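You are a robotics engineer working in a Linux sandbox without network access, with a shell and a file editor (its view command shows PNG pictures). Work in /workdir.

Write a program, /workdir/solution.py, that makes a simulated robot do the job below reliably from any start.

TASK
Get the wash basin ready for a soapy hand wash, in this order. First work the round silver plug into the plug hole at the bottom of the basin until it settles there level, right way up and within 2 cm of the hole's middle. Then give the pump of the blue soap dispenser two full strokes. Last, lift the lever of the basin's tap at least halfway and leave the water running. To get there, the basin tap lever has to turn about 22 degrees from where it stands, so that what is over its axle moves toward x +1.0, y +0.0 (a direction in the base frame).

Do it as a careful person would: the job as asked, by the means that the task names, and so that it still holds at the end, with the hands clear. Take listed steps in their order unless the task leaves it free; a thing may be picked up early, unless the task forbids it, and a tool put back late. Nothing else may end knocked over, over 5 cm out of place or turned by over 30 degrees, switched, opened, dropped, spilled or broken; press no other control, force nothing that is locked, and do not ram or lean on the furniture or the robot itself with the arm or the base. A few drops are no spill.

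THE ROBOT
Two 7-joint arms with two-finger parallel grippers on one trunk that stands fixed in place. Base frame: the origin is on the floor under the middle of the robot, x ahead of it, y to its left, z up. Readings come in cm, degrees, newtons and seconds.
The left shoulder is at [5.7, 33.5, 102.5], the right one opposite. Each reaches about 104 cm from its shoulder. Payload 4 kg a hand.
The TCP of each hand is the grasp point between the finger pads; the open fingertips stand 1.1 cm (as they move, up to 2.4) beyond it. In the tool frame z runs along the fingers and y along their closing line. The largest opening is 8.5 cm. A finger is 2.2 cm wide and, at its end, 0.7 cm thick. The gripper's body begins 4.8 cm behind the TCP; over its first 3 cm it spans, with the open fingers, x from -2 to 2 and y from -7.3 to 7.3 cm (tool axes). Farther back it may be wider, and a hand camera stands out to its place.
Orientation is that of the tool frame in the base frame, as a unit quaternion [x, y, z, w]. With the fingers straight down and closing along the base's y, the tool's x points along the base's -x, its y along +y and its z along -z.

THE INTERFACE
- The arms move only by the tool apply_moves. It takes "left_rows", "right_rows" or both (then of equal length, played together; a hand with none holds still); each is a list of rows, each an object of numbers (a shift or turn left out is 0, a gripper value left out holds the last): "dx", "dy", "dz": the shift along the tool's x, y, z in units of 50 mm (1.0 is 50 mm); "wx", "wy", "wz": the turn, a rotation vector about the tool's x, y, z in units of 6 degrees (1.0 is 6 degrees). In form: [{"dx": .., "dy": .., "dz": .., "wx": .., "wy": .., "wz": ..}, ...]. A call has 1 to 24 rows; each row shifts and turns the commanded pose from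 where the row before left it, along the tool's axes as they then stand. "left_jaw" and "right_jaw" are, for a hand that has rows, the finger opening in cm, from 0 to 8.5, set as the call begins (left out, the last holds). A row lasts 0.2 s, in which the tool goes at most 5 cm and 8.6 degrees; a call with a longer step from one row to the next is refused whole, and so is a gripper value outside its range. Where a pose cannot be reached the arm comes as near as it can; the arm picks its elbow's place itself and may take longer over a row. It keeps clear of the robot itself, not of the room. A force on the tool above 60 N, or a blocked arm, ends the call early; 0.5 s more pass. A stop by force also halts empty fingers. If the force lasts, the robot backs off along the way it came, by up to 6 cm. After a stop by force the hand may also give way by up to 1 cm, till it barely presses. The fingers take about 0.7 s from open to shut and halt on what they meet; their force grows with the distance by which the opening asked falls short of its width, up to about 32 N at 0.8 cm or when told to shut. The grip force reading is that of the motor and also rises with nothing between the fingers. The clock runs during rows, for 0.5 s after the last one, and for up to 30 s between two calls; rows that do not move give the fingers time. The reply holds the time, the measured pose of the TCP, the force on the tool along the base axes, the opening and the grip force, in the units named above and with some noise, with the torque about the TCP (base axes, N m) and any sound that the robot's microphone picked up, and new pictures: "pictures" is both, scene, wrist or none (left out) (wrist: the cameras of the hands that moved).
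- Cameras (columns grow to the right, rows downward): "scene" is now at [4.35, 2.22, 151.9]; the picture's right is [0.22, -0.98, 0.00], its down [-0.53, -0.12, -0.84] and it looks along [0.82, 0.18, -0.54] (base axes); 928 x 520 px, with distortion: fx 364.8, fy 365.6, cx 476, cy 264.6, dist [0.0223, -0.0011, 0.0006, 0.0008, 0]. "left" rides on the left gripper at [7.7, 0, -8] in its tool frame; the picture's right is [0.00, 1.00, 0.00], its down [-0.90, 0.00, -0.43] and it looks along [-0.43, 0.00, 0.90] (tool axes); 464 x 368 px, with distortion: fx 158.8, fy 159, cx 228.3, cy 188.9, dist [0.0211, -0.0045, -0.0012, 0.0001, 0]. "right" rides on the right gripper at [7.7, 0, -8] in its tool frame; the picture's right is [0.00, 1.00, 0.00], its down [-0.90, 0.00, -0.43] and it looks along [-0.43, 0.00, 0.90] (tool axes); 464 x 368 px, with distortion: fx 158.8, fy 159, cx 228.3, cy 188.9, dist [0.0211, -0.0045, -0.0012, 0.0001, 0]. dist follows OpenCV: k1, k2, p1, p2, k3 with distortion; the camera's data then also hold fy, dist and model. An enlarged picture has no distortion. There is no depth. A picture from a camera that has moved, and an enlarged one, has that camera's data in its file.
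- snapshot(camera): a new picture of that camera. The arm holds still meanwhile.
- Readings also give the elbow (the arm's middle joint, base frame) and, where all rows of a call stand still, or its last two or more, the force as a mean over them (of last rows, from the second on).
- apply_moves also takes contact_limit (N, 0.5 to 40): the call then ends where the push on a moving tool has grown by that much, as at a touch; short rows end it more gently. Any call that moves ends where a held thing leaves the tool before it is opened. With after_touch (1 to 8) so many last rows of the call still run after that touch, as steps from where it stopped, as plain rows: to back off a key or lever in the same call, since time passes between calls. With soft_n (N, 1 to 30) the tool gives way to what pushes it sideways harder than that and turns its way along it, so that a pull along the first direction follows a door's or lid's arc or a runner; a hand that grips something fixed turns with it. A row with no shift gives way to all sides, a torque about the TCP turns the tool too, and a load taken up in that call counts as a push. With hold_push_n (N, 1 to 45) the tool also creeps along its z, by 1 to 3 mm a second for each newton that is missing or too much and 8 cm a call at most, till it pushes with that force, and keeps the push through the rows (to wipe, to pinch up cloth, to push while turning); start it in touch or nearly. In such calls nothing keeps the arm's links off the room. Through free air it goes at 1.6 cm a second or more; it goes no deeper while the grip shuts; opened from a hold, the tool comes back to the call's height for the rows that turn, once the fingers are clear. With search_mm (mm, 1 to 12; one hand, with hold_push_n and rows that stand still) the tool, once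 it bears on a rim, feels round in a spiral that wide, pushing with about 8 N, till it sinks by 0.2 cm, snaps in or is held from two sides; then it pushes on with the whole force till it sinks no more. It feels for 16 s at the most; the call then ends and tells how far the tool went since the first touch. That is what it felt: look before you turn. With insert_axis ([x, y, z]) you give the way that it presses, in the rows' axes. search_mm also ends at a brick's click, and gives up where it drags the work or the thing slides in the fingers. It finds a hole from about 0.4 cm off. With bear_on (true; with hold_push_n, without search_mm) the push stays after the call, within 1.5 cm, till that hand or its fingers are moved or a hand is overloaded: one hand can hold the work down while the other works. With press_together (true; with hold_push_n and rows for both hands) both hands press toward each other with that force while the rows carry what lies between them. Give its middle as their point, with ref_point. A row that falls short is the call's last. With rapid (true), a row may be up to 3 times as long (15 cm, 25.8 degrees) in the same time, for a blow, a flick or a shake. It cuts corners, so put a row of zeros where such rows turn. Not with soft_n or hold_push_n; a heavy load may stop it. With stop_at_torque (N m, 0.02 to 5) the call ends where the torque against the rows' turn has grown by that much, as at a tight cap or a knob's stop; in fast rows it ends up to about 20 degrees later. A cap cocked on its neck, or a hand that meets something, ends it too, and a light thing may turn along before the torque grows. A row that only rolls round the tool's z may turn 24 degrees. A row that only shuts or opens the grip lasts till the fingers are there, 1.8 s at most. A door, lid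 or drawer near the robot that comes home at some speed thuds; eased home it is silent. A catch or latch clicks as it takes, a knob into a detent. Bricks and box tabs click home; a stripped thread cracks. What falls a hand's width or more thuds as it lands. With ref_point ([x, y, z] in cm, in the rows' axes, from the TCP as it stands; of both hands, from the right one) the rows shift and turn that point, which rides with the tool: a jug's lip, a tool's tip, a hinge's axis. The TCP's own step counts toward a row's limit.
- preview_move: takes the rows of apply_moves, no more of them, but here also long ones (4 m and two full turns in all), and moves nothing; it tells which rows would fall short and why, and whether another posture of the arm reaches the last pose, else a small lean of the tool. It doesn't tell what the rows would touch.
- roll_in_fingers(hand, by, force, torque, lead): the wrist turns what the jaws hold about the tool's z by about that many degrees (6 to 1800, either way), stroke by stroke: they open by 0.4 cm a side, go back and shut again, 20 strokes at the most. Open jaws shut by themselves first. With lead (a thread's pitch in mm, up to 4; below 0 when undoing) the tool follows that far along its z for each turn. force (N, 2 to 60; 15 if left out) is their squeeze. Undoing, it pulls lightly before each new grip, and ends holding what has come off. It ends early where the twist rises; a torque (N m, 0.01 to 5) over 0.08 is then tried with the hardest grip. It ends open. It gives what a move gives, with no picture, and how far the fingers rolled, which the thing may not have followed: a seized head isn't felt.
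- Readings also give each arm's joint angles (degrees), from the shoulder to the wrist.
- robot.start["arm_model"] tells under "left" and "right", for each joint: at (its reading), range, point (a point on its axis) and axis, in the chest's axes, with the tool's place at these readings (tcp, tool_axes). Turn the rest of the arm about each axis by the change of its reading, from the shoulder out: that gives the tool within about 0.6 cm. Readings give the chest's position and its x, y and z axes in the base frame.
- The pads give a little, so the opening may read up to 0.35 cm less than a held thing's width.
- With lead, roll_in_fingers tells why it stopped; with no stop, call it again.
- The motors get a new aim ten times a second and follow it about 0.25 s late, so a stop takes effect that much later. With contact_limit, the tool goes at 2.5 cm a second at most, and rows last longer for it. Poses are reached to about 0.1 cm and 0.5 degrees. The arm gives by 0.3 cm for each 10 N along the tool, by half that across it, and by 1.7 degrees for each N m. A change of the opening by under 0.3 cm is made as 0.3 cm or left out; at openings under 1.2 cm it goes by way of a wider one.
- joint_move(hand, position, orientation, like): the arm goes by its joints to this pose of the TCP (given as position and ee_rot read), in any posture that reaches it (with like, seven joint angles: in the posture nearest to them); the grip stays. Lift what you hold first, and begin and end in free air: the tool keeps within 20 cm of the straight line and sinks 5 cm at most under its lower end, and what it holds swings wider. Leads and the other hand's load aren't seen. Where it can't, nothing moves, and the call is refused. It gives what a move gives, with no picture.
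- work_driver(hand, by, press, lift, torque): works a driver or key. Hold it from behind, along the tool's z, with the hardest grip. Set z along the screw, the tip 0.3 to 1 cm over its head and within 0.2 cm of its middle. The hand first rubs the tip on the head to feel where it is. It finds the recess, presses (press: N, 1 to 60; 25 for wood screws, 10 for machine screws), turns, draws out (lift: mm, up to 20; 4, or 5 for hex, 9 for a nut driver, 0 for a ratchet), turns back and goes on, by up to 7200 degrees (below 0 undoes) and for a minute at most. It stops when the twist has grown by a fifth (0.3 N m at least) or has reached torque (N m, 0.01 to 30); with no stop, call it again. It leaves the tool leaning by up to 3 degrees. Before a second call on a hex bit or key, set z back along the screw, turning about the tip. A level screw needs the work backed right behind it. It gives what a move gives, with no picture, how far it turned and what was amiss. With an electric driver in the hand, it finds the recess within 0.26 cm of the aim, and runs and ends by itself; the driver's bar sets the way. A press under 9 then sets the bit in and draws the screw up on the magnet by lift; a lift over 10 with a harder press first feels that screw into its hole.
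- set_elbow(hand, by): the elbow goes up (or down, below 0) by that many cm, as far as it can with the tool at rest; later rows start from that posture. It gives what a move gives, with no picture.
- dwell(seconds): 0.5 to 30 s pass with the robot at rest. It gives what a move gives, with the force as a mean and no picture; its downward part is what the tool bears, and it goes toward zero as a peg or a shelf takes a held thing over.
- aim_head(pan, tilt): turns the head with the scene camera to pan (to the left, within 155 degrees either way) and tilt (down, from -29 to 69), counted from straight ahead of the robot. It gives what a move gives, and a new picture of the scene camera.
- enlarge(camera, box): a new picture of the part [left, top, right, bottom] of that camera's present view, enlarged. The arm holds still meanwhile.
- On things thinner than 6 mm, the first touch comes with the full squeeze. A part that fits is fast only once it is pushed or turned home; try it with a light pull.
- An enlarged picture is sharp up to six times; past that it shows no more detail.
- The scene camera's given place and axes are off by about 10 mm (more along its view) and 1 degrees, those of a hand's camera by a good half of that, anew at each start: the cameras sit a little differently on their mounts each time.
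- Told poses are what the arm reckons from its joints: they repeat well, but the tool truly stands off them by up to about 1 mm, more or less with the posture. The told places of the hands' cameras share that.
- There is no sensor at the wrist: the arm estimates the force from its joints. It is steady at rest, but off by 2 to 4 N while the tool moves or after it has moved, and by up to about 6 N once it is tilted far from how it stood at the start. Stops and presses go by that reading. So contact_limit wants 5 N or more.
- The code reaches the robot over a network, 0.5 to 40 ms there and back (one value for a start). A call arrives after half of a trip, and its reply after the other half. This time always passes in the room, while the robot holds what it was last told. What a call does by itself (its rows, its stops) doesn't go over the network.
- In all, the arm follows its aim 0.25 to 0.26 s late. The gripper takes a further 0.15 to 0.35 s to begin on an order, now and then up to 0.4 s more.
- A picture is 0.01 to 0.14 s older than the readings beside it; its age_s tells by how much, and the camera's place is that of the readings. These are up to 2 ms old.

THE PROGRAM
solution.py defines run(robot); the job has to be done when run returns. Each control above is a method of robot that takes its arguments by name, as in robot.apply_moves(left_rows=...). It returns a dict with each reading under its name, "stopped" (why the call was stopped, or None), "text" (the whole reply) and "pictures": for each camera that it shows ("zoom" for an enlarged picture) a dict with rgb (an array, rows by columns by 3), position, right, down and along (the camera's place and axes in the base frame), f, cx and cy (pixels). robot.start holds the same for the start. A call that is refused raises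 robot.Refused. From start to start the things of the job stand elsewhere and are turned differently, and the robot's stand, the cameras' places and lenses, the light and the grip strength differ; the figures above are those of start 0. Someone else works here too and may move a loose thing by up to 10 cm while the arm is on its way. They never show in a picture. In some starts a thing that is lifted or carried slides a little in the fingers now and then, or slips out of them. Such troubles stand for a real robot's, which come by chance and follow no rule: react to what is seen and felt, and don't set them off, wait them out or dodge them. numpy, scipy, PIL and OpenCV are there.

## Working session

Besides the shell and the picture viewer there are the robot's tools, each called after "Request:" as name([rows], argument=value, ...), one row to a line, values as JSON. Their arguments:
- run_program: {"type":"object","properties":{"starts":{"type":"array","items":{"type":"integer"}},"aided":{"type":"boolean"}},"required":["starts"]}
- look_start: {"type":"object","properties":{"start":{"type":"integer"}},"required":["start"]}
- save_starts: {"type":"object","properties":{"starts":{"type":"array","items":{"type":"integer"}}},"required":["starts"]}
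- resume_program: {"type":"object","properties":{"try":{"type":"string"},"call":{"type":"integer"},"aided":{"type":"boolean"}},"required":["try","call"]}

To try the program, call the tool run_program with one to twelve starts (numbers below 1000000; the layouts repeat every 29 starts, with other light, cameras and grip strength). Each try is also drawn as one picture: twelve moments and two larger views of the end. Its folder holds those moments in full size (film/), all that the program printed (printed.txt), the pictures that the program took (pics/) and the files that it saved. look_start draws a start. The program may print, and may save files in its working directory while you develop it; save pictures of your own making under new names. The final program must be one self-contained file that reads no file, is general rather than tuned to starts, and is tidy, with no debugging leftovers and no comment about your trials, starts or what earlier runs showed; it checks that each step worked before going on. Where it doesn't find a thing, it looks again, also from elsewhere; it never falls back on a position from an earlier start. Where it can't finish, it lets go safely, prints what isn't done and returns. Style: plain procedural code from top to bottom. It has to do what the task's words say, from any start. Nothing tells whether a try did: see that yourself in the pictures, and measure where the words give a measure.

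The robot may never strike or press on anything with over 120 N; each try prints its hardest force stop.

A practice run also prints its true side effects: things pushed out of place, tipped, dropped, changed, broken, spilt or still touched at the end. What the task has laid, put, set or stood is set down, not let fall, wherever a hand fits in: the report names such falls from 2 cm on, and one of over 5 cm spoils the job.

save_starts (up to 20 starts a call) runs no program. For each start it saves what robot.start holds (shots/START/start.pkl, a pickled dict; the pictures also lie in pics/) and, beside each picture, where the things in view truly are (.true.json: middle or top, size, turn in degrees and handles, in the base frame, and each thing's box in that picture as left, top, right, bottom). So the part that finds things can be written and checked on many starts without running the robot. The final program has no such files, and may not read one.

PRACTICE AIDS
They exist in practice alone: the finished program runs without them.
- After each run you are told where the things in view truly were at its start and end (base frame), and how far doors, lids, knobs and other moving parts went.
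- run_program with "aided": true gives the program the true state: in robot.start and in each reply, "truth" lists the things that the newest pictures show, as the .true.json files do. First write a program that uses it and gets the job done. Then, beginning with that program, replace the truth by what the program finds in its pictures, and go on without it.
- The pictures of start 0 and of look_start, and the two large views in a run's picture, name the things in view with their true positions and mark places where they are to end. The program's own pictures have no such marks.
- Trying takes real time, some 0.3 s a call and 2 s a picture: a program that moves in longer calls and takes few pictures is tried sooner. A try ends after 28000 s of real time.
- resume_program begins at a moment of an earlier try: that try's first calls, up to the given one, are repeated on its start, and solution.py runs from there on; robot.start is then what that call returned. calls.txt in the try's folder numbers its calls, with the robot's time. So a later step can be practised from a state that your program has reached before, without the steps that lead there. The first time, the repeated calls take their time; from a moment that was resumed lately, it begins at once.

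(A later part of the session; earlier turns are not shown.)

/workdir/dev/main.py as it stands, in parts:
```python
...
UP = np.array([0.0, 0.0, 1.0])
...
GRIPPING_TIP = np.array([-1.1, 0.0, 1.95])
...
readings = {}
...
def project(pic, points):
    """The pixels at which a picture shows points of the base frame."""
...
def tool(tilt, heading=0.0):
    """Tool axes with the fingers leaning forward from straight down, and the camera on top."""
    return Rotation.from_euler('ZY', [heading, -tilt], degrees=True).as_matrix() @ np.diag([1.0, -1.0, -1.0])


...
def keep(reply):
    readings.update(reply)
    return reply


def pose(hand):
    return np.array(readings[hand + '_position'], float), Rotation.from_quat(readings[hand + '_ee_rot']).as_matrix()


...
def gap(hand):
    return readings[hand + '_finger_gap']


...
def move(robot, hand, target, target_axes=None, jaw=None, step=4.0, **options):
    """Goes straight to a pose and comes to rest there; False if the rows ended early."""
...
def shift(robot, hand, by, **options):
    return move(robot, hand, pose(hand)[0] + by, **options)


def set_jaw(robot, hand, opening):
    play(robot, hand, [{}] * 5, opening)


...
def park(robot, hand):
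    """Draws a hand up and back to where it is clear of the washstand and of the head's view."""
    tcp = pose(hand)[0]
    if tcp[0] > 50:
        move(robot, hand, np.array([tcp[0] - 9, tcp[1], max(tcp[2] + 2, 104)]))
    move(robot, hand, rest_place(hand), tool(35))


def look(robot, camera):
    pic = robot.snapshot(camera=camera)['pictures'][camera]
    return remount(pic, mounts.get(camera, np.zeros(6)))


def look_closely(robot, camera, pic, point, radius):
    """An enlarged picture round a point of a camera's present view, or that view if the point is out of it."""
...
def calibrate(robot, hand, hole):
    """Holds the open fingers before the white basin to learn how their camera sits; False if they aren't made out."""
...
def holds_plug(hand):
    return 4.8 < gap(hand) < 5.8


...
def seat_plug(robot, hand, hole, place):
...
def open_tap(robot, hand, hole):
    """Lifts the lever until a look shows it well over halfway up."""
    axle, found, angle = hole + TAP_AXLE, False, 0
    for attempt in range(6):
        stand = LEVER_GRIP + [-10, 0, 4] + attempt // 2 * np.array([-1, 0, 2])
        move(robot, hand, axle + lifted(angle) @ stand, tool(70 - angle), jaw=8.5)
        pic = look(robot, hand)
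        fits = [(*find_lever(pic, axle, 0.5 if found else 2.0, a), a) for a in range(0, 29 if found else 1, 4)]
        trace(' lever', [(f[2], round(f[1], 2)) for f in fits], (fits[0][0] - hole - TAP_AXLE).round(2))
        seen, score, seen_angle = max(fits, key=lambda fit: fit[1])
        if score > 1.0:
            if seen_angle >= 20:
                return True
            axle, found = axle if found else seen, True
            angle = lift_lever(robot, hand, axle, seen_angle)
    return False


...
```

```bash
cd /workdir && cut -c1-170 runs/030_start37/log.txt; for s in 47 53 31; do echo == $s; grep "plug\|lever\|down\|dispenser\|STOP" runs/030_start$s/log.txt | cut -c1-150; done
```

```text
16.3  basin [77.5  7.  88.7] 1.11
16.3  plug [([5.15, 42.4, 13.0], 0.95), ([5.9, 42.85, 13.0], 1.06)]
21.6  mount [ 0.27  0.4  -0.93  0.21  0.1   0.03] 0.38
23.1  hole [77.4   5.65 75.  ] 0.91
28.6  feel 6 [77.42  5.63 74.51]
34.8  stage 0 42 0 [-7.85  0.05 10.94]
34.8  plug [([4.06, 41.81, 13.0], 0.95), ([4.3, 41.81, 13.0], 0.62)]
36.6  stage 1 42 0 [-1.98 -0.05  3.96]
36.6  plug [([4.14, 41.81, 13.0], 1.01), ([4.22, 41.81, 13.0], 0.59)]
40.1  stage 2 42 0 [ 0.   -0.07 -0.02]
40.1  plug [([4.14, 41.73, 13.0], 1.0), ([4.14, 41.73, 13.0], 0.67)]
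42.0  grip 5.32
54.2  held [ 0.05  0.1  -0.15] 0.68
57.9  down [ 0.03 -0.15  0.18]
62.2  plug [([-0.08, -0.08, 0.0], 1.0), ([0.16, -0.08, 0.0], 0.74)]
68.7  feel 18 [77.7   5.33 76.45]
71.1  plug [([0.0, 0.16, 0.0], 0.96), ([0.16, -0.16, 0.0], 0.73)]
81.4  mount [-0.02  0.55 -0.12 -0.13 -0.05  0.04] 0.48
85.8  dispenser [ 99.62077209 -10.00146053 106.31096836] 38
87.6  dispenser [100.42840462  -9.82964309 106.31096836] 32
87.6  pump [ 99.98 -10.03 106.31] 1.58
89.9  pump [ 99.88  -9.98 106.31] 1.86
91.3  pump [ 99.83 -10.03 106.31] 1.76
96.8  touch True [ 0.01 -0.05 -0.02]
102.7  stroke 1.64 ['a touch in row 13;'] None
105.9  dispenser [100.45083543  -9.80072403 106.31096836] 31
105.9  pump [ 99.95 -10.   106.31] 1.63
107.6  pump [ 99.85 -10.   106.31] 1.88
109.0  pump [ 99.85 -10.   106.31] 1.75
114.3  touch True [ 0.01  0.01 -0.05]
120.0  stroke 1.57 ['a touch in row 12;'] None
133.7  lever [(0, 1.48)] [ 0.   -0.08 -0.  ]
139.3  pinch 2.19 [-0.03 -0.11  0.03]
140.5  swing 8 1.9 [-3.9, -2.0, -7.6]
141.7  swing 16 10.5 [-12.5, 0.5, -11.5]
142.8  swing 22 23.0 [-10.2, 1.8, -11.7]
147.9  lever [(0, 0.56), (4, 0.62), (8, 0.67), (12, 0.67), (16, 0.78), (20, 0.85), (24, 1.07), (28, 1.19)] [ 0.48 -0.08 -0.  ]
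== 47
16.1  plug [([-7.3, 43.3, 13.0], 0.68), ([-6.85, 43.6, 13.0], 0.79)]
34.5  plug [([-7.09, 44.08, 13.0], 0.97), ([-6.85, 44.08, 13.0], 0.64)]
36.3  plug [([-7.25, 44.08, 13.0], 0.97), ([-7.17, 44.08, 13.0], 0.58)]
39.7  plug [([-7.33, 44.08, 13.0], 1.0), ([-7.17, 44.08, 13.0], 0.6)]
58.0  down [ 0.03 -0.11  0.14]
62.5  plug [([0.08, -0.08, 0.0], 1.01), ([0.16, -0.24, 0.0], 0.73)]
71.1  plug [([0.0, -0.08, 0.0], 0.98), ([0.16, -0.24, 0.0], 0.75)]
86.0  dispenser [ 99.24521576 -10.06769148 106.19081009] 38
87.8  dispenser [100.31216346  -9.9750853  106.19081009] 32
106.1  dispenser [100.31568955  -9.9532428  106.19081009] 32
133.9  lever [(0, 1.52)] [ 0.08  0.   -0.  ]
149.6  lever [(0, 0.36), (4, 0.41), (8, 0.46), (12, 0.5), (16, 0.5), (20, 0.72), (24, 0.88), (28, 1.07)] [ 0.16  0.24 -0.  ]
== 53
19.5  plug [([22.4, 43.75, 13.0], 0.85), ([23.15, 43.75, 13.0], 0.95)]
37.9  plug [([21.95, 42.71, 13.0], 0.8), ([22.19, 42.71, 13.0], 0.49)]
39.7  plug [([22.03, 42.63, 13.0], 0.98), ([22.11, 42.63, 13.0], 0.52)]
43.2  plug [([22.03, 42.63, 13.0], 0.89), ([22.11, 42.63, 13.0], 0.47)]
63.0  down [ 0.07 -0.01  0.25]
67.3  plug [([0.0, 0.0, 0.0], 1.01), ([0.08, 0.08, 0.0], 0.82)]
75.9  plug [([0.0, 0.16, 0.0], 0.97), ([0.16, 0.16, 0.0], 0.73)]
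83.8  dispenser [ 83.77037134 -59.00866285 106.18093591] 38
85.5  dispenser [ 84.79869618 -59.12594211 106.18093591] 32
102.3  dispenser [ 84.92372314 -59.18365519 106.18093591] 32
120.5  lever [(0, 1.54)] [ 0.08 -0.08  0.  ]
136.3  lever [(0, 0.45), (4, 0.47), (8, 0.5), (12, 0.57), (16, 0.59), (20, 0.82), (24, 1.07), (28, 1.18)] [ 0.16 -0.16  0.  ]
== 31
16.4  plug [([21.5, 46.15, 13.0], 0.83), ([22.4, 46.45, 13.0], 0.91)]
36.0  plug [([20.88, 44.29, 13.0], 0.84), ([21.12, 44.29, 13.0], 0.52)]
37.8  plug [([20.96, 44.29, 13.0], 0.87), ([21.12, 44.29, 13.0], 0.51)]
41.3  plug [([20.96, 44.29, 13.0], 0.86), ([20.96, 44.29, 13.0], 0.59)]
61.6  down [ 0.1  -0.22  0.11]
66.0  plug [([-0.08, -0.08, 0.0], 1.02), ([0.08, -0.08, 0.0], 0.79)]
74.5  plug [([-0.08, 0.0, 0.0], 0.98), ([0.16, -0.08, 0.0], 0.76)]
89.5  dispenser [ 99.53165397 -30.90580113 106.0685133 ] 36
91.2  dispenser [100.33313168 -30.9286604  106.0685133 ] 30
108.2  dispenser [100.35369865 -30.8975566  106.0685133 ] 30
127.5  lever [(0, 1.49)] [ 0.24 -0.08 -0.  ]
143.2  lever [(0, 0.41), (4, 0.32), (8, 0.36), (12, 0.39), (16, 0.59), (20, 0.92), (24, 1.05), (28, 1.17)] [-0.24 -0.24 -0.  ]
```

```bash
cd /workdir && python3 - <<'EOF'
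s=open('dev/main.py').read()
s=s.replace("        if score > 1.0:\n            if seen_angle","        if score > (0.85 if found else 1.0):\n            if seen_angle")
open('dev/main.py','w').write(s)
EOF
head -7 runs/023_start34/log.txt; tail -4 runs/028_start34/calls.txt; cat > dev/h1.py <<'EOF'


def run(robot):
    keep(robot.start)
    rough = np.array([77.3, -4.5, 75.0])
    calibrate(robot, 'left', rough)
    print(seat_plug(robot, 'left', rough, None))
    r = robot.snapshot(camera='left')
    print([(t['centre'], t['tilt']) for t in r.get('truth', []) if 'plug' in t['name']])
    park(robot, 'left')
EOF
cat dev/main.py dev/h1.py > solution.py
```

```text
17.0  basin [72.  -6.  88.7] 0.98
17.0  spot [82.6 37.6 88. ] 0.79
17.0  dispenser [ 93.51339338 -20.6572669  106.3       ] 44
22.3  mount [-0.09  0.1   0.61  0.09  0.06 -0.19] 0.33
22.3  hole [77.35 -4.55 75.  ] 1.07
28.3  feel 6 [77.35 -4.64 74.47]
34.4  plug 0 42 [85.37 39.85 88.  ] 0.9 [-8.17  0.01 10.89]
33 66.0 s apply_moves
34 67.7 s apply_moves
35 76.2 s dwell
36 76.2 s snapshot
```

Request:
resume_program(try="028_start34", call=34, aided=true)

```text
start 34: the program ran to its end; ended at 305 s after 151 calls; force stops 0; side effects: none; picture: runs/031_start34/film.png
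truly, at the start (base frame, cm): basin plug middle [85.3, 39.9, 89.0], turned 133.0 degrees; soap dispenser pump middle [98.9, -19.4, 105.7], slid to -0.0 (shut 0.0, open 1.4); basin tap lever middle [91.6, -5.5, 95.7], turned to -0.0 degrees (shut 0.0, open 28.0)
truly, at the end (base frame, cm): basin plug middle [77.4, -4.6, 75.5], turned 101.0 degrees; soap dispenser pump middle [98.9, -19.4, 105.7], slid to -0.0 (shut 0.0, open 1.4); basin tap lever middle [91.6, -5.5, 95.7], turned to -0.0 degrees (shut 0.0, open 28.0)
truly, parts that move: soap dispenser pump slides from 0 (shut) to 14 (open) mm: -0 at the start, -0 to -0 on the way, -0 at the end; basin tap lever turns from 0 (shut) to 28 (open) degrees: -0 at the start, -0 to -0 on the way, -0 at the end; vanity centre door turns from 0 (shut) to 88 (open) degrees: 0 at the start, 0 to 0 on the way, 0 at the end; vanity second door turns from 0 (shut) to 88 (open) degrees: 0 at the start, 0 to 0 on the way, 0 at the end; vanity fourth door turns from 0 (shut) to 88 (open) degrees: 0 at the start, 0 to 0 on the way, 0 at the end; shower gel flip cap turns from 0 (shut) to 130 (open) degrees: -0 at the start, -0 to -0 on the way, -0 at the end
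True
[([77.4, -4.6, 75.5], 1)]
```

```bash
cd /workdir && cut -c1-150 runs/031_start34/log.txt
```

```text
71.5  mount [-0.14  0.11  0.63 -0.1  -0.03 -0.24] 0.33
77.0  plug [([0.12, 1.84, 0.01], 0.73), ([0.28, 1.84, 0.01], 1.11)]
88.5  mount [-0.27 -0.72 -1.51 -0.01 -0.14 -0.27] 0.34
90.2  stage 0 42 23 [-7.99 -0.08 11.05]
90.2  plug [([-0.04, 2.0, 0.01], 0.75), ([0.12, 2.0, 0.01], 1.1)]
92.1  stage 1 42 23 [-2.02 -0.03  4.04]
92.1  plug [([0.28, 1.92, 0.01], 0.71), ([0.36, 1.92, 0.01], 1.08)]
95.5  stage 2 42 23 [0.   0.03 0.02]
95.5  plug [([0.68, 1.84, 0.01], 0.57), ([0.52, 1.84, 0.01], 1.0)]
97.5  grip 4.2
102.5  stage 1 42 23 [-2.03 -0.02  4.05]
102.5  plug [([0.28, 1.68, 0.0], 0.79), ([0.44, 1.6, 0.01], 1.11)]
105.9  stage 2 42 23 [-0.04  0.02  0.05]
105.9  plug [([0.76, 1.52, 0.01], 0.58), ([0.6, 1.52, 0.01], 1.05)]
108.1  grip 4.15
123.7  plug [([0.36, 1.04, 0.0], 0.72), ([0.52, 0.96, 0.0], 1.11)]
135.9  stage 0 42 22 [-8.05  0.05 11.07]
135.9  plug [([0.2, 1.04, 0.0], 0.78), ([0.36, 1.04, 0.0], 1.13)]
137.8  stage 1 42 22 [-2.04  0.04  4.  ]
137.8  plug [([0.28, 1.04, 0.0], 0.74), ([0.44, 0.96, 0.0], 1.02)]
141.2  stage 2 42 22 [ 0.03 -0.02  0.03]
141.2  plug [([0.36, 0.88, 0.0], 0.63), ([0.6, 0.88, 0.0], 1.07)]
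143.4  grip 4.15
147.9  stage 1 42 22 [-2.   -0.02  4.04]
147.9  plug [([0.36, 0.48, 0.0], 0.75), ([0.52, 0.4, 0.0], 0.99)]
151.3  stage 2 42 22 [ 0.01 -0.03  0.  ]
151.3  plug [([0.36, 0.32, 0.0], 0.61), ([0.52, 0.4, 0.0], 0.94)]
153.5  grip 4.12
170.0  plug [([0.68, 0.16, 0.0], 0.78), ([0.84, 0.08, 0.0], 1.11)]
182.1  stage 0 42 22 [-8.01 -0.1  10.9 ]
182.1  plug [([0.6, 0.16, 0.0], 0.66), ([0.76, 0.16, 0.0], 1.27)]
183.9  stage 1 42 22 [-1.92  0.01  4.01]
183.9  plug [([-0.36, 0.24, 0.0], 0.56), ([0.76, 0.08, 0.0], 1.15)]
187.3  stage 2 42 22 [-0.01  0.04  0.04]
187.3  plug [([0.92, 0.24, 0.01], 0.62), ([0.92, 0.08, 0.01], 0.97)]
189.5  grip 4.2
194.4  stage 1 42 22 [-2.04 -0.01  4.  ]
194.4  plug [([0.36, 0.56, 0.0], 0.61), ([0.68, 0.64, 0.0], 1.18)]
197.9  stage 2 42 22 [-0.    0.05 -0.01]
197.9  plug [([0.6, 0.56, 0.0], 0.59), ([0.76, 0.64, 0.0], 1.01)]
199.8  grip 4.15
216.7  plug [([0.76, 0.32, 0.0], 0.76), ([1.0, 0.32, 0.01], 1.17)]
228.5  stage 0 42 22 [-7.99 -0.05 10.98]
228.5  plug [([0.68, 0.4, 0.0], 0.65), ([0.92, 0.4, 0.01], 1.25)]
230.3  stage 1 42 22 [-2.08  0.    4.07]
230.3  plug [([0.76, 0.48, 0.0], 0.55), ([1.0, 0.4, 0.01], 1.02)]
233.8  stage 2 42 22 [0.04 0.06 0.03]
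233.8  plug [([1.08, 0.56, 0.01], 0.61), ([1.08, 0.48, 0.01], 0.97)]
235.9  grip 4.15
240.9  stage 1 42 22 [-1.98  0.01  4.  ]
240.9  plug [([0.52, 0.96, 0.0], 0.6), ([0.76, 0.96, 0.01], 1.03)]
244.3  stage 2 42 22 [-0.04  0.02 -0.07]
244.3  plug [([0.68, 0.72, 0.0], 0.49), ([1.0, 0.8, 0.01], 0.92)]
246.3  grip 5.33
249.6  STOP stopped in row 5 (right hand): the held thing left the tool; the commanded pose is now the measured one [69.13 -7.58 93.6 ] 0.0
268.6  plug [([0.44, 1.36, 0.0], 0.93), ([0.52, 1.28, 0.0], 0.68)]
272.2  stage 0 42 -27 [-7.95  0.01 11.  ]
272.2  plug [([0.44, 1.28, 0.0], 0.97), ([0.6, 1.28, 0.0], 0.71)]
274.0  stage 1 42 -27 [-1.97 -0.09  4.03]
274.0  plug [([0.6, 1.28, 0.0], 0.87), ([0.6, 1.28, 0.0], 0.68)]
277.5  stage 2 42 -27 [ 0.03 -0.04  0.  ]
277.5  plug [([0.36, 1.44, 0.0], 0.71), ([0.52, 1.36, 0.0], 0.93)]
279.7  grip 5.33
282.7  held [ 0.05  0.05 -0.45] 0.82
286.1  down [-0.01 -0.11  0.51]
290.4  plug [([0.0, -0.08, 0.0], 1.01), ([0.16, -0.08, 0.0], 0.81)]
296.9  feel 18 [77.58 -4.59 76.45]
299.3  plug [([0.16, 0.16, 0.0], 1.0), ([0.32, -0.08, 0.0], 0.77)]
```

View /workdir/runs/031_start34/film.png

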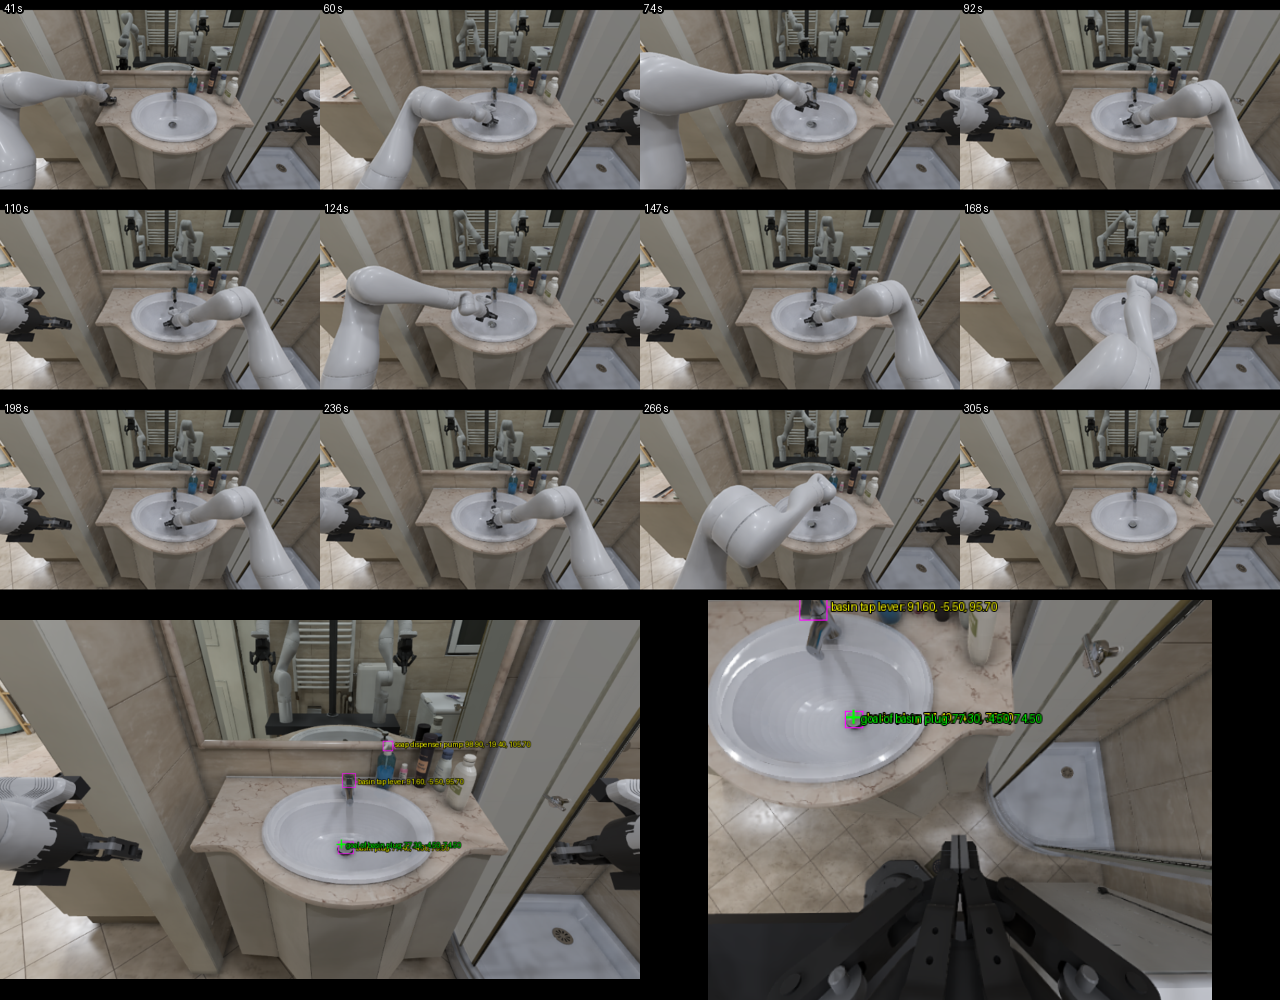

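```bash
cd /workdir && cat > dev/h2.py <<'EOF'


def run(robot):
    keep(robot.start)
    hole = np.array([77.3, -4.5, 75.0])
    hand = 'left'
    def truth():
        r = robot.snapshot(camera=hand)
        return [(np.array(t['centre']), t['tilt']) for t in r.get('truth', []) if 'plug' in t['name']][0]
    for k, (tilt, hd) in enumerate(((42, -25), (42, 10), (36, -25), (42, -50))):
        axes = tool(tilt, hd)
        move(robot, hand, hole + [-5, 2, 9], tool(42, -25), jaw=6.5)
        c, t = truth()
        tcp = np.r_[c[:2], 75] - axes @ GRIPPING_TIP
        move(robot, hand, tcp + 3 * UP, axes); move(robot, hand, tcp + UP, axes)
        move(robot, hand, tcp - 1.5 * UP, axes, step=0.3, contact_limit=6)
        z0 = pose(hand)[0] - tcp
        set_jaw(robot, hand, 0)
        print((c - hole).round(1), t, 'at', z0.round(2), 'gap', gap(hand), readings[hand + '_ft_force'], truth())
        if holds_plug(hand):
            ok = shift(robot, hand, 3 * UP, step=1); print('  lifted', ok, gap(hand), truth())
            if k == 0 or ok:
                pic = look(robot, hand); look_closely(robot, hand, pic, pose(hand)[0], 5)
            ok = shift(robot, hand, 6 * UP, step=2); print('  lifted', ok, gap(hand), truth())
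            robot.enlarge(camera='scene', box=[int(v) for v in np.r_[project(robot.snapshot(camera='scene')['pictures']['scene'], pose(hand)[0]) - 25, project(robot.snapshot(camera='scene')['pictures']['scene'], pose(hand)[0]) + 25]])
            shift(robot, hand, -6 * UP, step=2); shift(robot, hand, -4 * UP, step=.4, contact_limit=6)
        set_jaw(robot, hand, 6.5); shift(robot, hand, 3 * UP)
EOF
cat dev/main.py dev/h2.py > solution.py
```

```text
(no output)
```

Request:
resume_program(try="028_start34", call=34, aided=true)

```text
start 34: the program ran to its end; ended at 116 s after 36 calls; force stops 0; side effects: basin plug tipped; picture: runs/032_start34/film.png
truly, at the start (base frame, cm): basin plug middle [85.3, 39.9, 89.0], turned 133.0 degrees; soap dispenser pump middle [98.9, -19.4, 105.7], slid to -0.0 (shut 0.0, open 1.4); basin tap lever middle [91.6, -5.5, 95.7], turned to -0.0 degrees (shut 0.0, open 28.0)
truly, at the end (base frame, cm): basin plug middle [77.3, -4.6, 75.5], turned -27.0 degrees; soap dispenser pump middle [98.9, -19.4, 105.7], slid to -0.0 (shut 0.0, open 1.4); basin tap lever middle [91.6, -5.5, 95.7], turned to -0.0 degrees (shut 0.0, open 28.0); soap dispenser middle [99.8, -19.9, 95.6], turned -120.0 degrees; mini rose water bottle middle [101.5, -27.5, 92.0], turned -110.0 degrees; mini rose water bottle cap middle [101.5, -27.5, 95.7], turned -110.0 degrees; vanity centre door middle [51.3, -4.5, 49.7], turned to 0.0 degrees (shut 0.0, open 88.0); vanity second door middle [59.4, 15.2, 49.7], turned to 0.0 degrees (shut 0.0, open 88.0); vanity fourth door middle [59.4, -24.2, 49.7], turned to 0.0 degrees (shut 0.0, open 88.0); hair spray can middle [100.0, -34.2, 97.9], turned -135.0 degrees; shower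 gel bottle middle [87.4, -43.7, 97.0], turned -168.0 degrees; shampoo bottle middle [97.8, -40.9, 95.5], turned -160.0 degrees
truly, parts that move: soap dispenser pump slides from 0 (shut) to 14 (open) mm: -0 at the start, -0 to -0 on the way, -0 at the end; basin tap lever turns from 0 (shut) to 28 (open) degrees: -0 at the start, -0 to -0 on the way, -0 at the end; vanity centre door turns from 0 (shut) to 88 (open) degrees: 0 at the start, 0 to 0 on the way, 0 at the end; vanity second door turns from 0 (shut) to 88 (open) degrees: 0 at the start, 0 to 0 on the way, 0 at the end; vanity fourth door turns from 0 (shut) to 88 (open) degrees: 0 at the start, 0 to 0 on the way, 0 at the end
[0.4 1.8 0.5] 172 at [ 0.06 -0.01  0.24] gap 4.2 [0.2, 1.3, 2.0] (array([77.5, -3.3, 75.5]), 171)
[0.2 1.2 0.5] 171 at [ 0.01 -0.03 -0.05] gap 4.15 [-2.1, 2.9, 5.1] (array([77.7, -3.9, 75.6]), 168)
[0.3 0.6 0.5] 171 at [ 0.07 -0.07 -0.08] gap 4.25 [2.0, 2.7, 6.5] (array([77.6, -4.3, 75.6]), 168)
[0.2 0.2 0.5] 172 at [-0.01 -0.    0.07] gap 4.25 [2.5, 2.5, 5.3] (array([77.3, -4.6, 75.6]), 170)
```

```bash
cd /workdir && ls && ls dev runs | head -100 && wc -l dev/main.py && sed -n 1,330p dev/main.py
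```

```text
dev
pics
runs
shots
solution.py
start0
dev:
cal.pkl
data.py
e1.py
e10.py
e11.py
e12.py
e13.py
e14.py
e15.py
e16.py
e2.py
e3.py
e4.py
e5.py
e6.py
e7.py
e8.py
e9.py
geo.py
h1.py
h2.py
kin.py
lib.py
main.py
main_v2.py
mounts.pkl
see.py
sheet.py
t1.py
t10.py
t11.py
t12.py
t13.py
t14.py
t2.py
t3.py
t4.py
t5.py
t6.py
t7.py
t8.py
t9.py
v1.png

runs:
002_start1
004_start0
005_start0
006_start4
007_start4
008_start4
009_start4
010_start4
011_start2
011_start24
011_start27
011_start8
012_start2
013_start27
014_start27
015_start24
016_start8
017_start1
017_start3
017_start5
018_start30
018_start31
019_start30
020_start32
020_start33
020_start44
021_start30
022_start33
023_start34
023_start35
023_start36
023_start37
023_start38
023_start39
023_start40
023_start41
023_start42
023_start43
023_start45
023_start46
024_start37
025_start37
026_start37
027_start37
028_start34
029_start34
030_start31
030_start37
030_start47
030_start53
031_start34
032_start34
804 dev/main.py
"""Gets a wash basin ready: seats the plug, pumps the soap twice and opens the tap.

Lengths are in cm and angles in degrees, in the base frame. Things are found by laying a
picture onto the level at which they stand and matching their outlines there.
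"""
import cv2
import numpy as np
from scipy.ndimage import map_coordinates, maximum_filter
from scipy.spatial.transform import Rotation

UP = np.array([0.0, 0.0, 1.0])

# The washstand's build. The plug hole's ring is over the floor; all else counts from that ring's middle.
HOLE_RING = 75.0
HOLE_DEPTH = 0.5
COUNTER = 13.0
COUNTER_HALF_WIDTH = 49.0
BASIN_RIM = 14.3
BASIN_MIDDLE = np.array([-1.7, 0.0, 13.7])
BASIN_HALF_AXES = (23.7, 28.0)
BOWL_BACK, BOWL_FRONT, BOWL_SIDE = 10.7, 23.3, 22.0
TAP_AXLE = np.array([16.2, -1.0, 19.9])
MIRROR_LEDGE = 25.0

# The plug, the pump and the lever.
PLUG_HEIGHT = 2.0
CAP_HEIGHT = 1.3
CAP_RADIUS = 2.65
DISPENSER_HEIGHT = 18.3
PUMP_TRAVEL = 1.4
LEVER_GRIP = np.array([-5.7, 0.0, 1.5])

# The hand: points in the tool frame. PAD_EDGES outline one pad of the open fingers.
SHOULDER = {'left': np.array([6.0, 33.0, 102.5]), 'right': np.array([6.0, -33.0, 102.5])}
WRIST = np.array([0.0, 0.0, -32.0])
CAMERA = np.array([7.7, 0.0, -8.0])
SHUT_TIP = np.array([-1.1, 0.0, 2.4])
GRIPPING_TIP = np.array([-1.1, 0.0, 1.95])
UNDERSIDE = np.array([[-1.1, 3.9, 1.95], [-1.1, -3.9, 1.95], [-2, 7, -4], [-2, -7, -4], [-8, 3, -10], [-8, -3, -10]])
PAD_EDGES = [((0.87, 4.5, 1.13), (0.87, 4.98, 1.13)), ((0.57, 4.25, 1.13), (-0.2, 4.25, 1.13)),
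             ((-1.05, 4.25, 0.0), (-1.05, 4.25, -2.3)), ((0.87, 5.08, 1.03), (0.87, 5.08, 0.58)),
             ((-1.05, 4.35, -2.6), (-1.05, 4.55, -2.6))]

REST_POSTURE = [0, -10, 0, 105, 0, 50, 0]

# The level that a plug was picked from, as it lies in the giving and in the taking hand at a pass.
GIVER_LEVEL = Rotation.from_euler('ZYX', [28.2, 36.6, 132.0], degrees=True).as_matrix()
TAKER_LEVEL = GIVER_LEVEL @ [[0, 1, 0], [1, 0, 0], [0, 0, -1]]

def trace(*a): open('log.txt', 'a').write(f"{readings.get('t')} " + ' '.join(map(str, a)) + '\n'); np.set_printoptions(suppress=True)
readings = {}
mounts = {}


class Stuck(Exception):
    """A move through what should be free air was stopped."""


# ---------------------------------------------------------------- pictures

def camera_axes(pic):
    return np.array([pic['right'], pic['down'], pic['along']], float)


def project(pic, points):
    """The pixels at which a picture shows points of the base frame."""
    q = (np.asarray(points, float) - pic['position']) @ camera_axes(pic).T
    depth = np.maximum(q[..., 2], 1e-3)
    x, y = q[..., 0] / depth, q[..., 1] / depth
    k1, k2, p1, p2, k3 = pic.get('dist', np.zeros(5))
    r2 = np.minimum(x * x + y * y, 5)
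    gain = 1 + r2 * (k1 + r2 * (k2 + r2 * k3))
    u = x * gain + 2 * p1 * x * y + p2 * (r2 + 2 * x * x)
    v = y * gain + 2 * p2 * x * y + p1 * (r2 + 2 * y * y)
    pixels = np.stack([pic['f'] * u + pic['cx'], pic.get('fy', pic['f']) * v + pic['cy']], -1)
    return np.clip(pixels, -1e4, 1e4)


def on_level(pic, pixel, height):
    """Where the ray through a pixel meets a level."""
    lens = np.array([[pic['f'], 0, pic['cx']], [0, pic.get('fy', pic['f']), pic['cy']], [0, 0, 1]])
    distortion = np.asarray(pic.get('dist', np.zeros(5)), float)
    x, y = cv2.undistortPoints(np.array([[pixel]], float), lens, distortion).ravel()
    ray = np.array([x, y, 1]) @ camera_axes(pic)
    return pic['position'] + ray * (height - pic['position'][2]) / min(ray[2], -1e-3)


def remount(pic, mount):
    """A picture with its camera shifted and turned along the camera's own axes."""
    axes = camera_axes(pic)
    right, down, along = Rotation.from_rotvec(mount[3:], degrees=True).as_matrix() @ axes
    return dict(pic, position=pic['position'] + mount[:3] @ axes, right=right, down=down, along=along)


def level_grid(centre, reach, step):
    nx, ny = (np.broadcast_to(reach, 2) / step).astype(int)
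    return centre + step * np.stack(np.mgrid[-nx:nx + 1, -ny:ny + 1, :1], -1)[:, :, 0]


def top_view(pic, grid):
    """Brightness, warmth and greenness of what a picture shows at the points of a grid."""
    r, g, b = np.moveaxis(np.log(cv2.GaussianBlur(np.float32(pic['rgb']), (0, 0), 0.8) + 12), -1, 0)
    tones = np.dstack([(r + g + b) / 3, 2 * (r - b), 2 * (g - (r + b) / 2)])
    pixels = np.float32(project(pic, grid))
    return cv2.remap(tones, pixels[..., 0], pixels[..., 1], cv2.INTER_LINEAR, borderValue=(np.nan,) * 3)


def edges(view, faint):
    """Edges as complex numbers: twice the direction of the normal, and a strength of up to 1."""
    dx, dy = (np.nan_to_num(d) for d in np.gradient(view, axis=(0, 1)))
    slope = dx + 1j * dy
    return (slope ** 2).sum(-1) / ((np.abs(slope) ** 2).sum(-1) + faint ** 2)


def ellipse(a, b=None, count=120):
    """Points and normals of an outline, as complex numbers x + iy."""
    b = a if b is None else b
    t = np.arange(count) * 2 * np.pi / count
    return a * np.cos(t) + 1j * b * np.sin(t), b * np.cos(t) + 1j * a * np.sin(t)


def mean_along(field, points, step, weights=1.0):
    """For each place of a grid, the weighted mean of a field at the points set round that place."""
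    half = int(np.abs(points).max() / step) + 2
    kernel = np.zeros((2 * half + 1, 2 * half + 1), complex)
    x, y = points.real / step + half, points.imag / step + half
    for i in (x.astype(int), x.astype(int) + 1):
        for j in (y.astype(int), y.astype(int) + 1):
            np.add.at(kernel, (i, j), weights * (1 - abs(x - i)) * (1 - abs(y - j)) / len(points))
    field = np.nan_to_num(field)
    return sum(cv2.filter2D(np.float32(part(field)), -1, np.float32(part(kernel)), borderType=cv2.BORDER_CONSTANT)
               for part in (np.real, np.imag))


def match(field, outline, step):
    """For each place of a grid, how well edges run along an outline set there (1 at best)."""
    points, normals = outline
    return mean_along(field, points, step, (normals / np.abs(normals)) ** 2)


def best_place(grid, score, centre, reach):
    score = np.where((np.abs(grid - centre)[..., :2] <= reach).all(-1), score, -1)
    index = np.unravel_index(score.argmax(), score.shape)
    return grid[index], float(score[index])


# ---------------------------------------------------------------- finding things

def find_basin(pic):
    """The plug hole's rough place, from the white oval in the warm-coloured counter."""
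    step, (a, b) = 0.5, BASIN_HALF_AXES
    centre, reach = np.array([80, 0, HOLE_RING + BASIN_MIDDLE[2]]), np.array([35, 80])
    grid = level_grid(centre, reach + 30, step)
    view = top_view(pic, grid)
    outside, *inside = (mean_along(view[..., 1], ellipse(a + d, b + d, 360)[0], step) for d in (1.5, -1.5, -8, -16))
    score = match(edges(view, 0.03), ellipse(a, b, 360), step) + outside - np.mean(inside, 0)
    middle, score = best_place(grid, score, centre, reach)
    trace(' basin', middle, round(score, 2))
    return middle - BASIN_MIDDLE if score > 0.6 else None


def find_hole(pic, near, reach):
    """The middle of the plug hole's ring."""
    step = 0.05
    grid = level_grid(near, reach + 3, step)
    field = edges(top_view(pic, grid), 0.02)
    score = match(field, ellipse(2.89), step) + 0.5 * match(field, ellipse(2.18), step)
    hole, score = best_place(grid, score, near, reach)
    trace(' hole', hole.round(2), round(score, 2))
    return hole if score > 0.65 else None


def in_basin(hole, points, margin=0.0):
    offset = (points - hole - BASIN_MIDDLE)[..., :2] / np.add(BASIN_HALF_AXES, margin)
    return (offset ** 2).sum(-1) < 1


def on_washstand(hole, points):
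    x, y = points[..., 0] - hole[0], points[..., 1] - hole[1]
    return (x > -25) & (x < MIRROR_LEDGE + 3) & (abs(y) < COUNTER_HALF_WIDTH + 3)


def ground(hole, points):
    """The washstand's height under points: that of the bowl, of the basin's rim or of the counter."""
    x, y = points[..., 0] - hole[0], points[..., 1] - hole[1]
    outward = np.hypot(x / np.where(x > 0, BOWL_BACK, BOWL_FRONT), y / BOWL_SIDE)
    return hole[2] + np.where(in_basin(hole, points), BASIN_RIM * np.minimum(outward, 1) ** 3.2, COUNTER)


def plug_score(pic, grid, step, upright):
    """For each place of a grid, how well a plug that stands there fits the picture.

    Upright, the cap's low cone shines in rays that cross every circle within its rim. Upside
    down, the plug shows its round foot. A ring just within the rim tells of the empty plug hole.
    """
    field = edges(top_view(pic, grid + (CAP_HEIGHT if upright else PLUG_HEIGHT - CAP_HEIGHT) * UP), 0.015)
    score = match(field, ellipse(CAP_RADIUS), step) - np.maximum(match(field, ellipse(2.0), step), 0)
    if upright:
        return score - 0.5 * np.mean([match(field, ellipse(r), step) for r in (0.9, 1.4, 1.9)], 0)
    foot = match(edges(top_view(pic, grid + PLUG_HEIGHT * UP), 0.015), ellipse(1.4), step)
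    return score + 0.5 * maximum_filter(foot, int(0.7 / step))


def find_plug(pic, hole, near, reach, step=0.08):
    """The place on the washstand that looks most like the plug, whether it is upright, and its score."""
    grid = level_grid(near, np.add(reach, 3), step)
    grid[..., 2] = ground(hole, grid)
    may_rest = on_washstand(hole, grid) & ((grid[..., 2] < hole[2] + 4) | (grid[..., 2] > hole[2] + COUNTER - 0.1))
    fits = [(*best_place(grid, plug_score(pic, grid, step, upright) * may_rest, near, reach), upright)
            for upright in (True, False)]
    place, score, upright = max(fits, key=lambda fit: fit[1])
    trace(' plug', [((f[0] - hole).round(2).tolist(), round(f[1], 2)) for f in fits])
    return place, upright, score


def find_held_plug(pic, near):
    """The foot of a plug that is held upright in the air, or None."""
    step, reach = 0.05, 2.0
    grids = (level_grid(near + dz * UP, reach + 3, step) for dz in np.linspace(-0.9, 0.9, 13))
    foot, score = max((best_place(grid, plug_score(pic, grid, step, True), near, reach) for grid in grids),
                      key=lambda fit: fit[1])
    trace(' held', (foot - near).round(2), round(score, 2))
    return foot if score > 0.45 else None


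def find_dispenser(pic, hole):
    """The pump's rough place, over the largest patch of blue liquid on the counter."""
    r, g, b = np.moveaxis(cv2.GaussianBlur(np.float32(pic['rgb']), (0, 0), 0.8) + 6, -1, 0)
    _, _, stats, middles = cv2.connectedComponentsWithStats(np.uint8((b > 1.65 * r) & (b > 1.12 * g) & (b > 45)))
    pump, largest = None, 6.0
    for pixels, middle in zip(stats[1:, cv2.CC_STAT_AREA], middles[1:]):
        liquid = on_level(pic, middle, hole[2] + COUNTER + 6)
        area = pixels * ((liquid - pic['position']) @ pic['along'] / pic['f']) ** 2
        if area > largest and on_washstand(hole, liquid - [2, 0, 0]) and not in_basin(hole, liquid, -3):
            pump, largest = np.r_[liquid[:2], hole[2] + COUNTER + DISPENSER_HEIGHT], area
    trace(' dispenser', pump, round(largest))
    return pump


def find_pump(pic, near, reach):
    """The middle of the pump's round white head, which stands over the bottle's collar."""
    step = 0.05
    grid = level_grid(near, reach + 2, step)
    view = top_view(pic, grid)
    head = match(edges(view, 0.015), ellipse(1.18), step)
    middle, rim, outside = (mean_along(view[..., 0] - 0.7 * view[..., 1], ellipse(r)[0], step) for r in (0.4, 0.9, 1.6))
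    points, normals = ellipse(1.42)
    front = (points / complex(*(pic['position'] - near)[:2])).real > 0
    collar = match(edges(top_view(pic, grid - 4.4 * UP), 0.03), (points[front], normals[front]), step)
    score = head + np.minimum((middle + rim) / 2 - outside, 0.5) + 0.6 * collar
    pump, score = best_place(grid, score, near, reach)
    trace(' pump', pump.round(2), round(score, 2))
    return pump if score > 1.15 else None


def lifted(angle):
    """The turn that lifts the tap's lever by an angle."""
    return Rotation.from_euler('y', angle, degrees=True).as_matrix()


def find_lever(pic, near, reach, angle):
    """The tap's axle and its score, from the outline of the lever and its cap when lifted by an angle."""
    step, over_axle, swing = 0.08, 1.8 * UP, lifted(angle)
    flat = level_grid(over_axle, reach + 8, step)
    field = edges(top_view(pic, near + flat @ swing.T), 0.03)
    length = np.linspace(-6.6, -3.3, 30)
    sides = match(field, (np.r_[length + 1j, length - 1j], np.full(60, 1j)), step)
    end = match(field, (-6.75 + 1j * np.linspace(-0.8, 0.8, 16), np.ones(16)), step)
    points, normals = ellipse(1.7)
    cap = match(field, (points - 0.6, normals), step)
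    place, score = best_place(flat, sides + 0.5 * end + 0.5 * cap, over_axle, reach)
    return near + swing @ (place - over_axle), score


def fit_mount(pic, tcp, axes):
    """How a hand camera truly sits, from the outline of the open black fingers before a pale ground."""
    grey = cv2.resize(cv2.GaussianBlur(np.float32(pic['rgb']).mean(-1), (0, 0), 0.7), None, fx=3, fy=3)
    light, dark = np.percentile(grey, (60, 8))
    finger = np.uint8(grey < dark + 0.6 * (light - dark))
    distance = (cv2.distanceTransform(1 - finger, cv2.DIST_L2, 5) - cv2.distanceTransform(finger, cv2.DIST_L2, 5)) / 3
    pad = np.concatenate([np.linspace(a, b, 8) for a, b in PAD_EDGES])
    pads = tcp + np.concatenate([pad, pad * [1, -1, 1]]) @ axes.T

    def misses(mount, points=pads):
        return map_coordinates(distance, (project(remount(pic, mount), points) * 3 + 1).T[::-1], order=1, mode='nearest').T

    shifts = np.mgrid[-1.6:1.65:0.1, -1.6:1.65:0.1, -1.6:1.65:0.2].reshape(3, -1).T
    rough = misses(np.zeros(6), pads - (shifts @ camera_axes(pic))[:, None])
    mount = np.r_[shifts[np.minimum(abs(rough), 5).sum(1).argmin()], 0, 0, 0]
    for _ in range(12):
        miss = misses(mount)
        slopes = np.array([misses(mount + d) - misses(mount - d) for d in 0.02 * np.eye(6)]) / 0.04
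        weighted = slopes / (1 + miss ** 2)
        mount -= np.linalg.solve(weighted @ slopes.T + 12 * np.eye(6), weighted @ miss + 12 * mount)
    trace(' mount', mount.round(2), np.abs(misses(mount)).mean().round(2))
    return mount if np.abs(misses(mount)).mean() < 1.2 else None


# ---------------------------------------------------------------- moving and looking

def tool(tilt, heading=0.0):
    """Tool axes with the fingers leaning forward from straight down, and the camera on top."""
    return Rotation.from_euler('ZY', [heading, -tilt], degrees=True).as_matrix() @ np.diag([1.0, -1.0, -1.0])


def bearing(hand, point):
    """The heading from a hand's shoulder to a point, and the level unit vector of that heading."""
    x, y, _ = point - SHOULDER[hand]
    return np.degrees(np.arctan2(y, x)), np.array([x, y, 0]) / np.hypot(x, y)


def keep(reply):
    readings.update(reply)
    return reply


def pose(hand):
    return np.array(readings[hand + '_position'], float), Rotation.from_quat(readings[hand + '_ee_rot']).as_matrix()


def tip(hand):
    tcp, axes = pose(hand)
    return tcp + axes @ SHUT_TIP


def gap(hand):
    return readings[hand + '_finger_gap']


def row(axes, shift, turn=(0, 0, 0)):
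```

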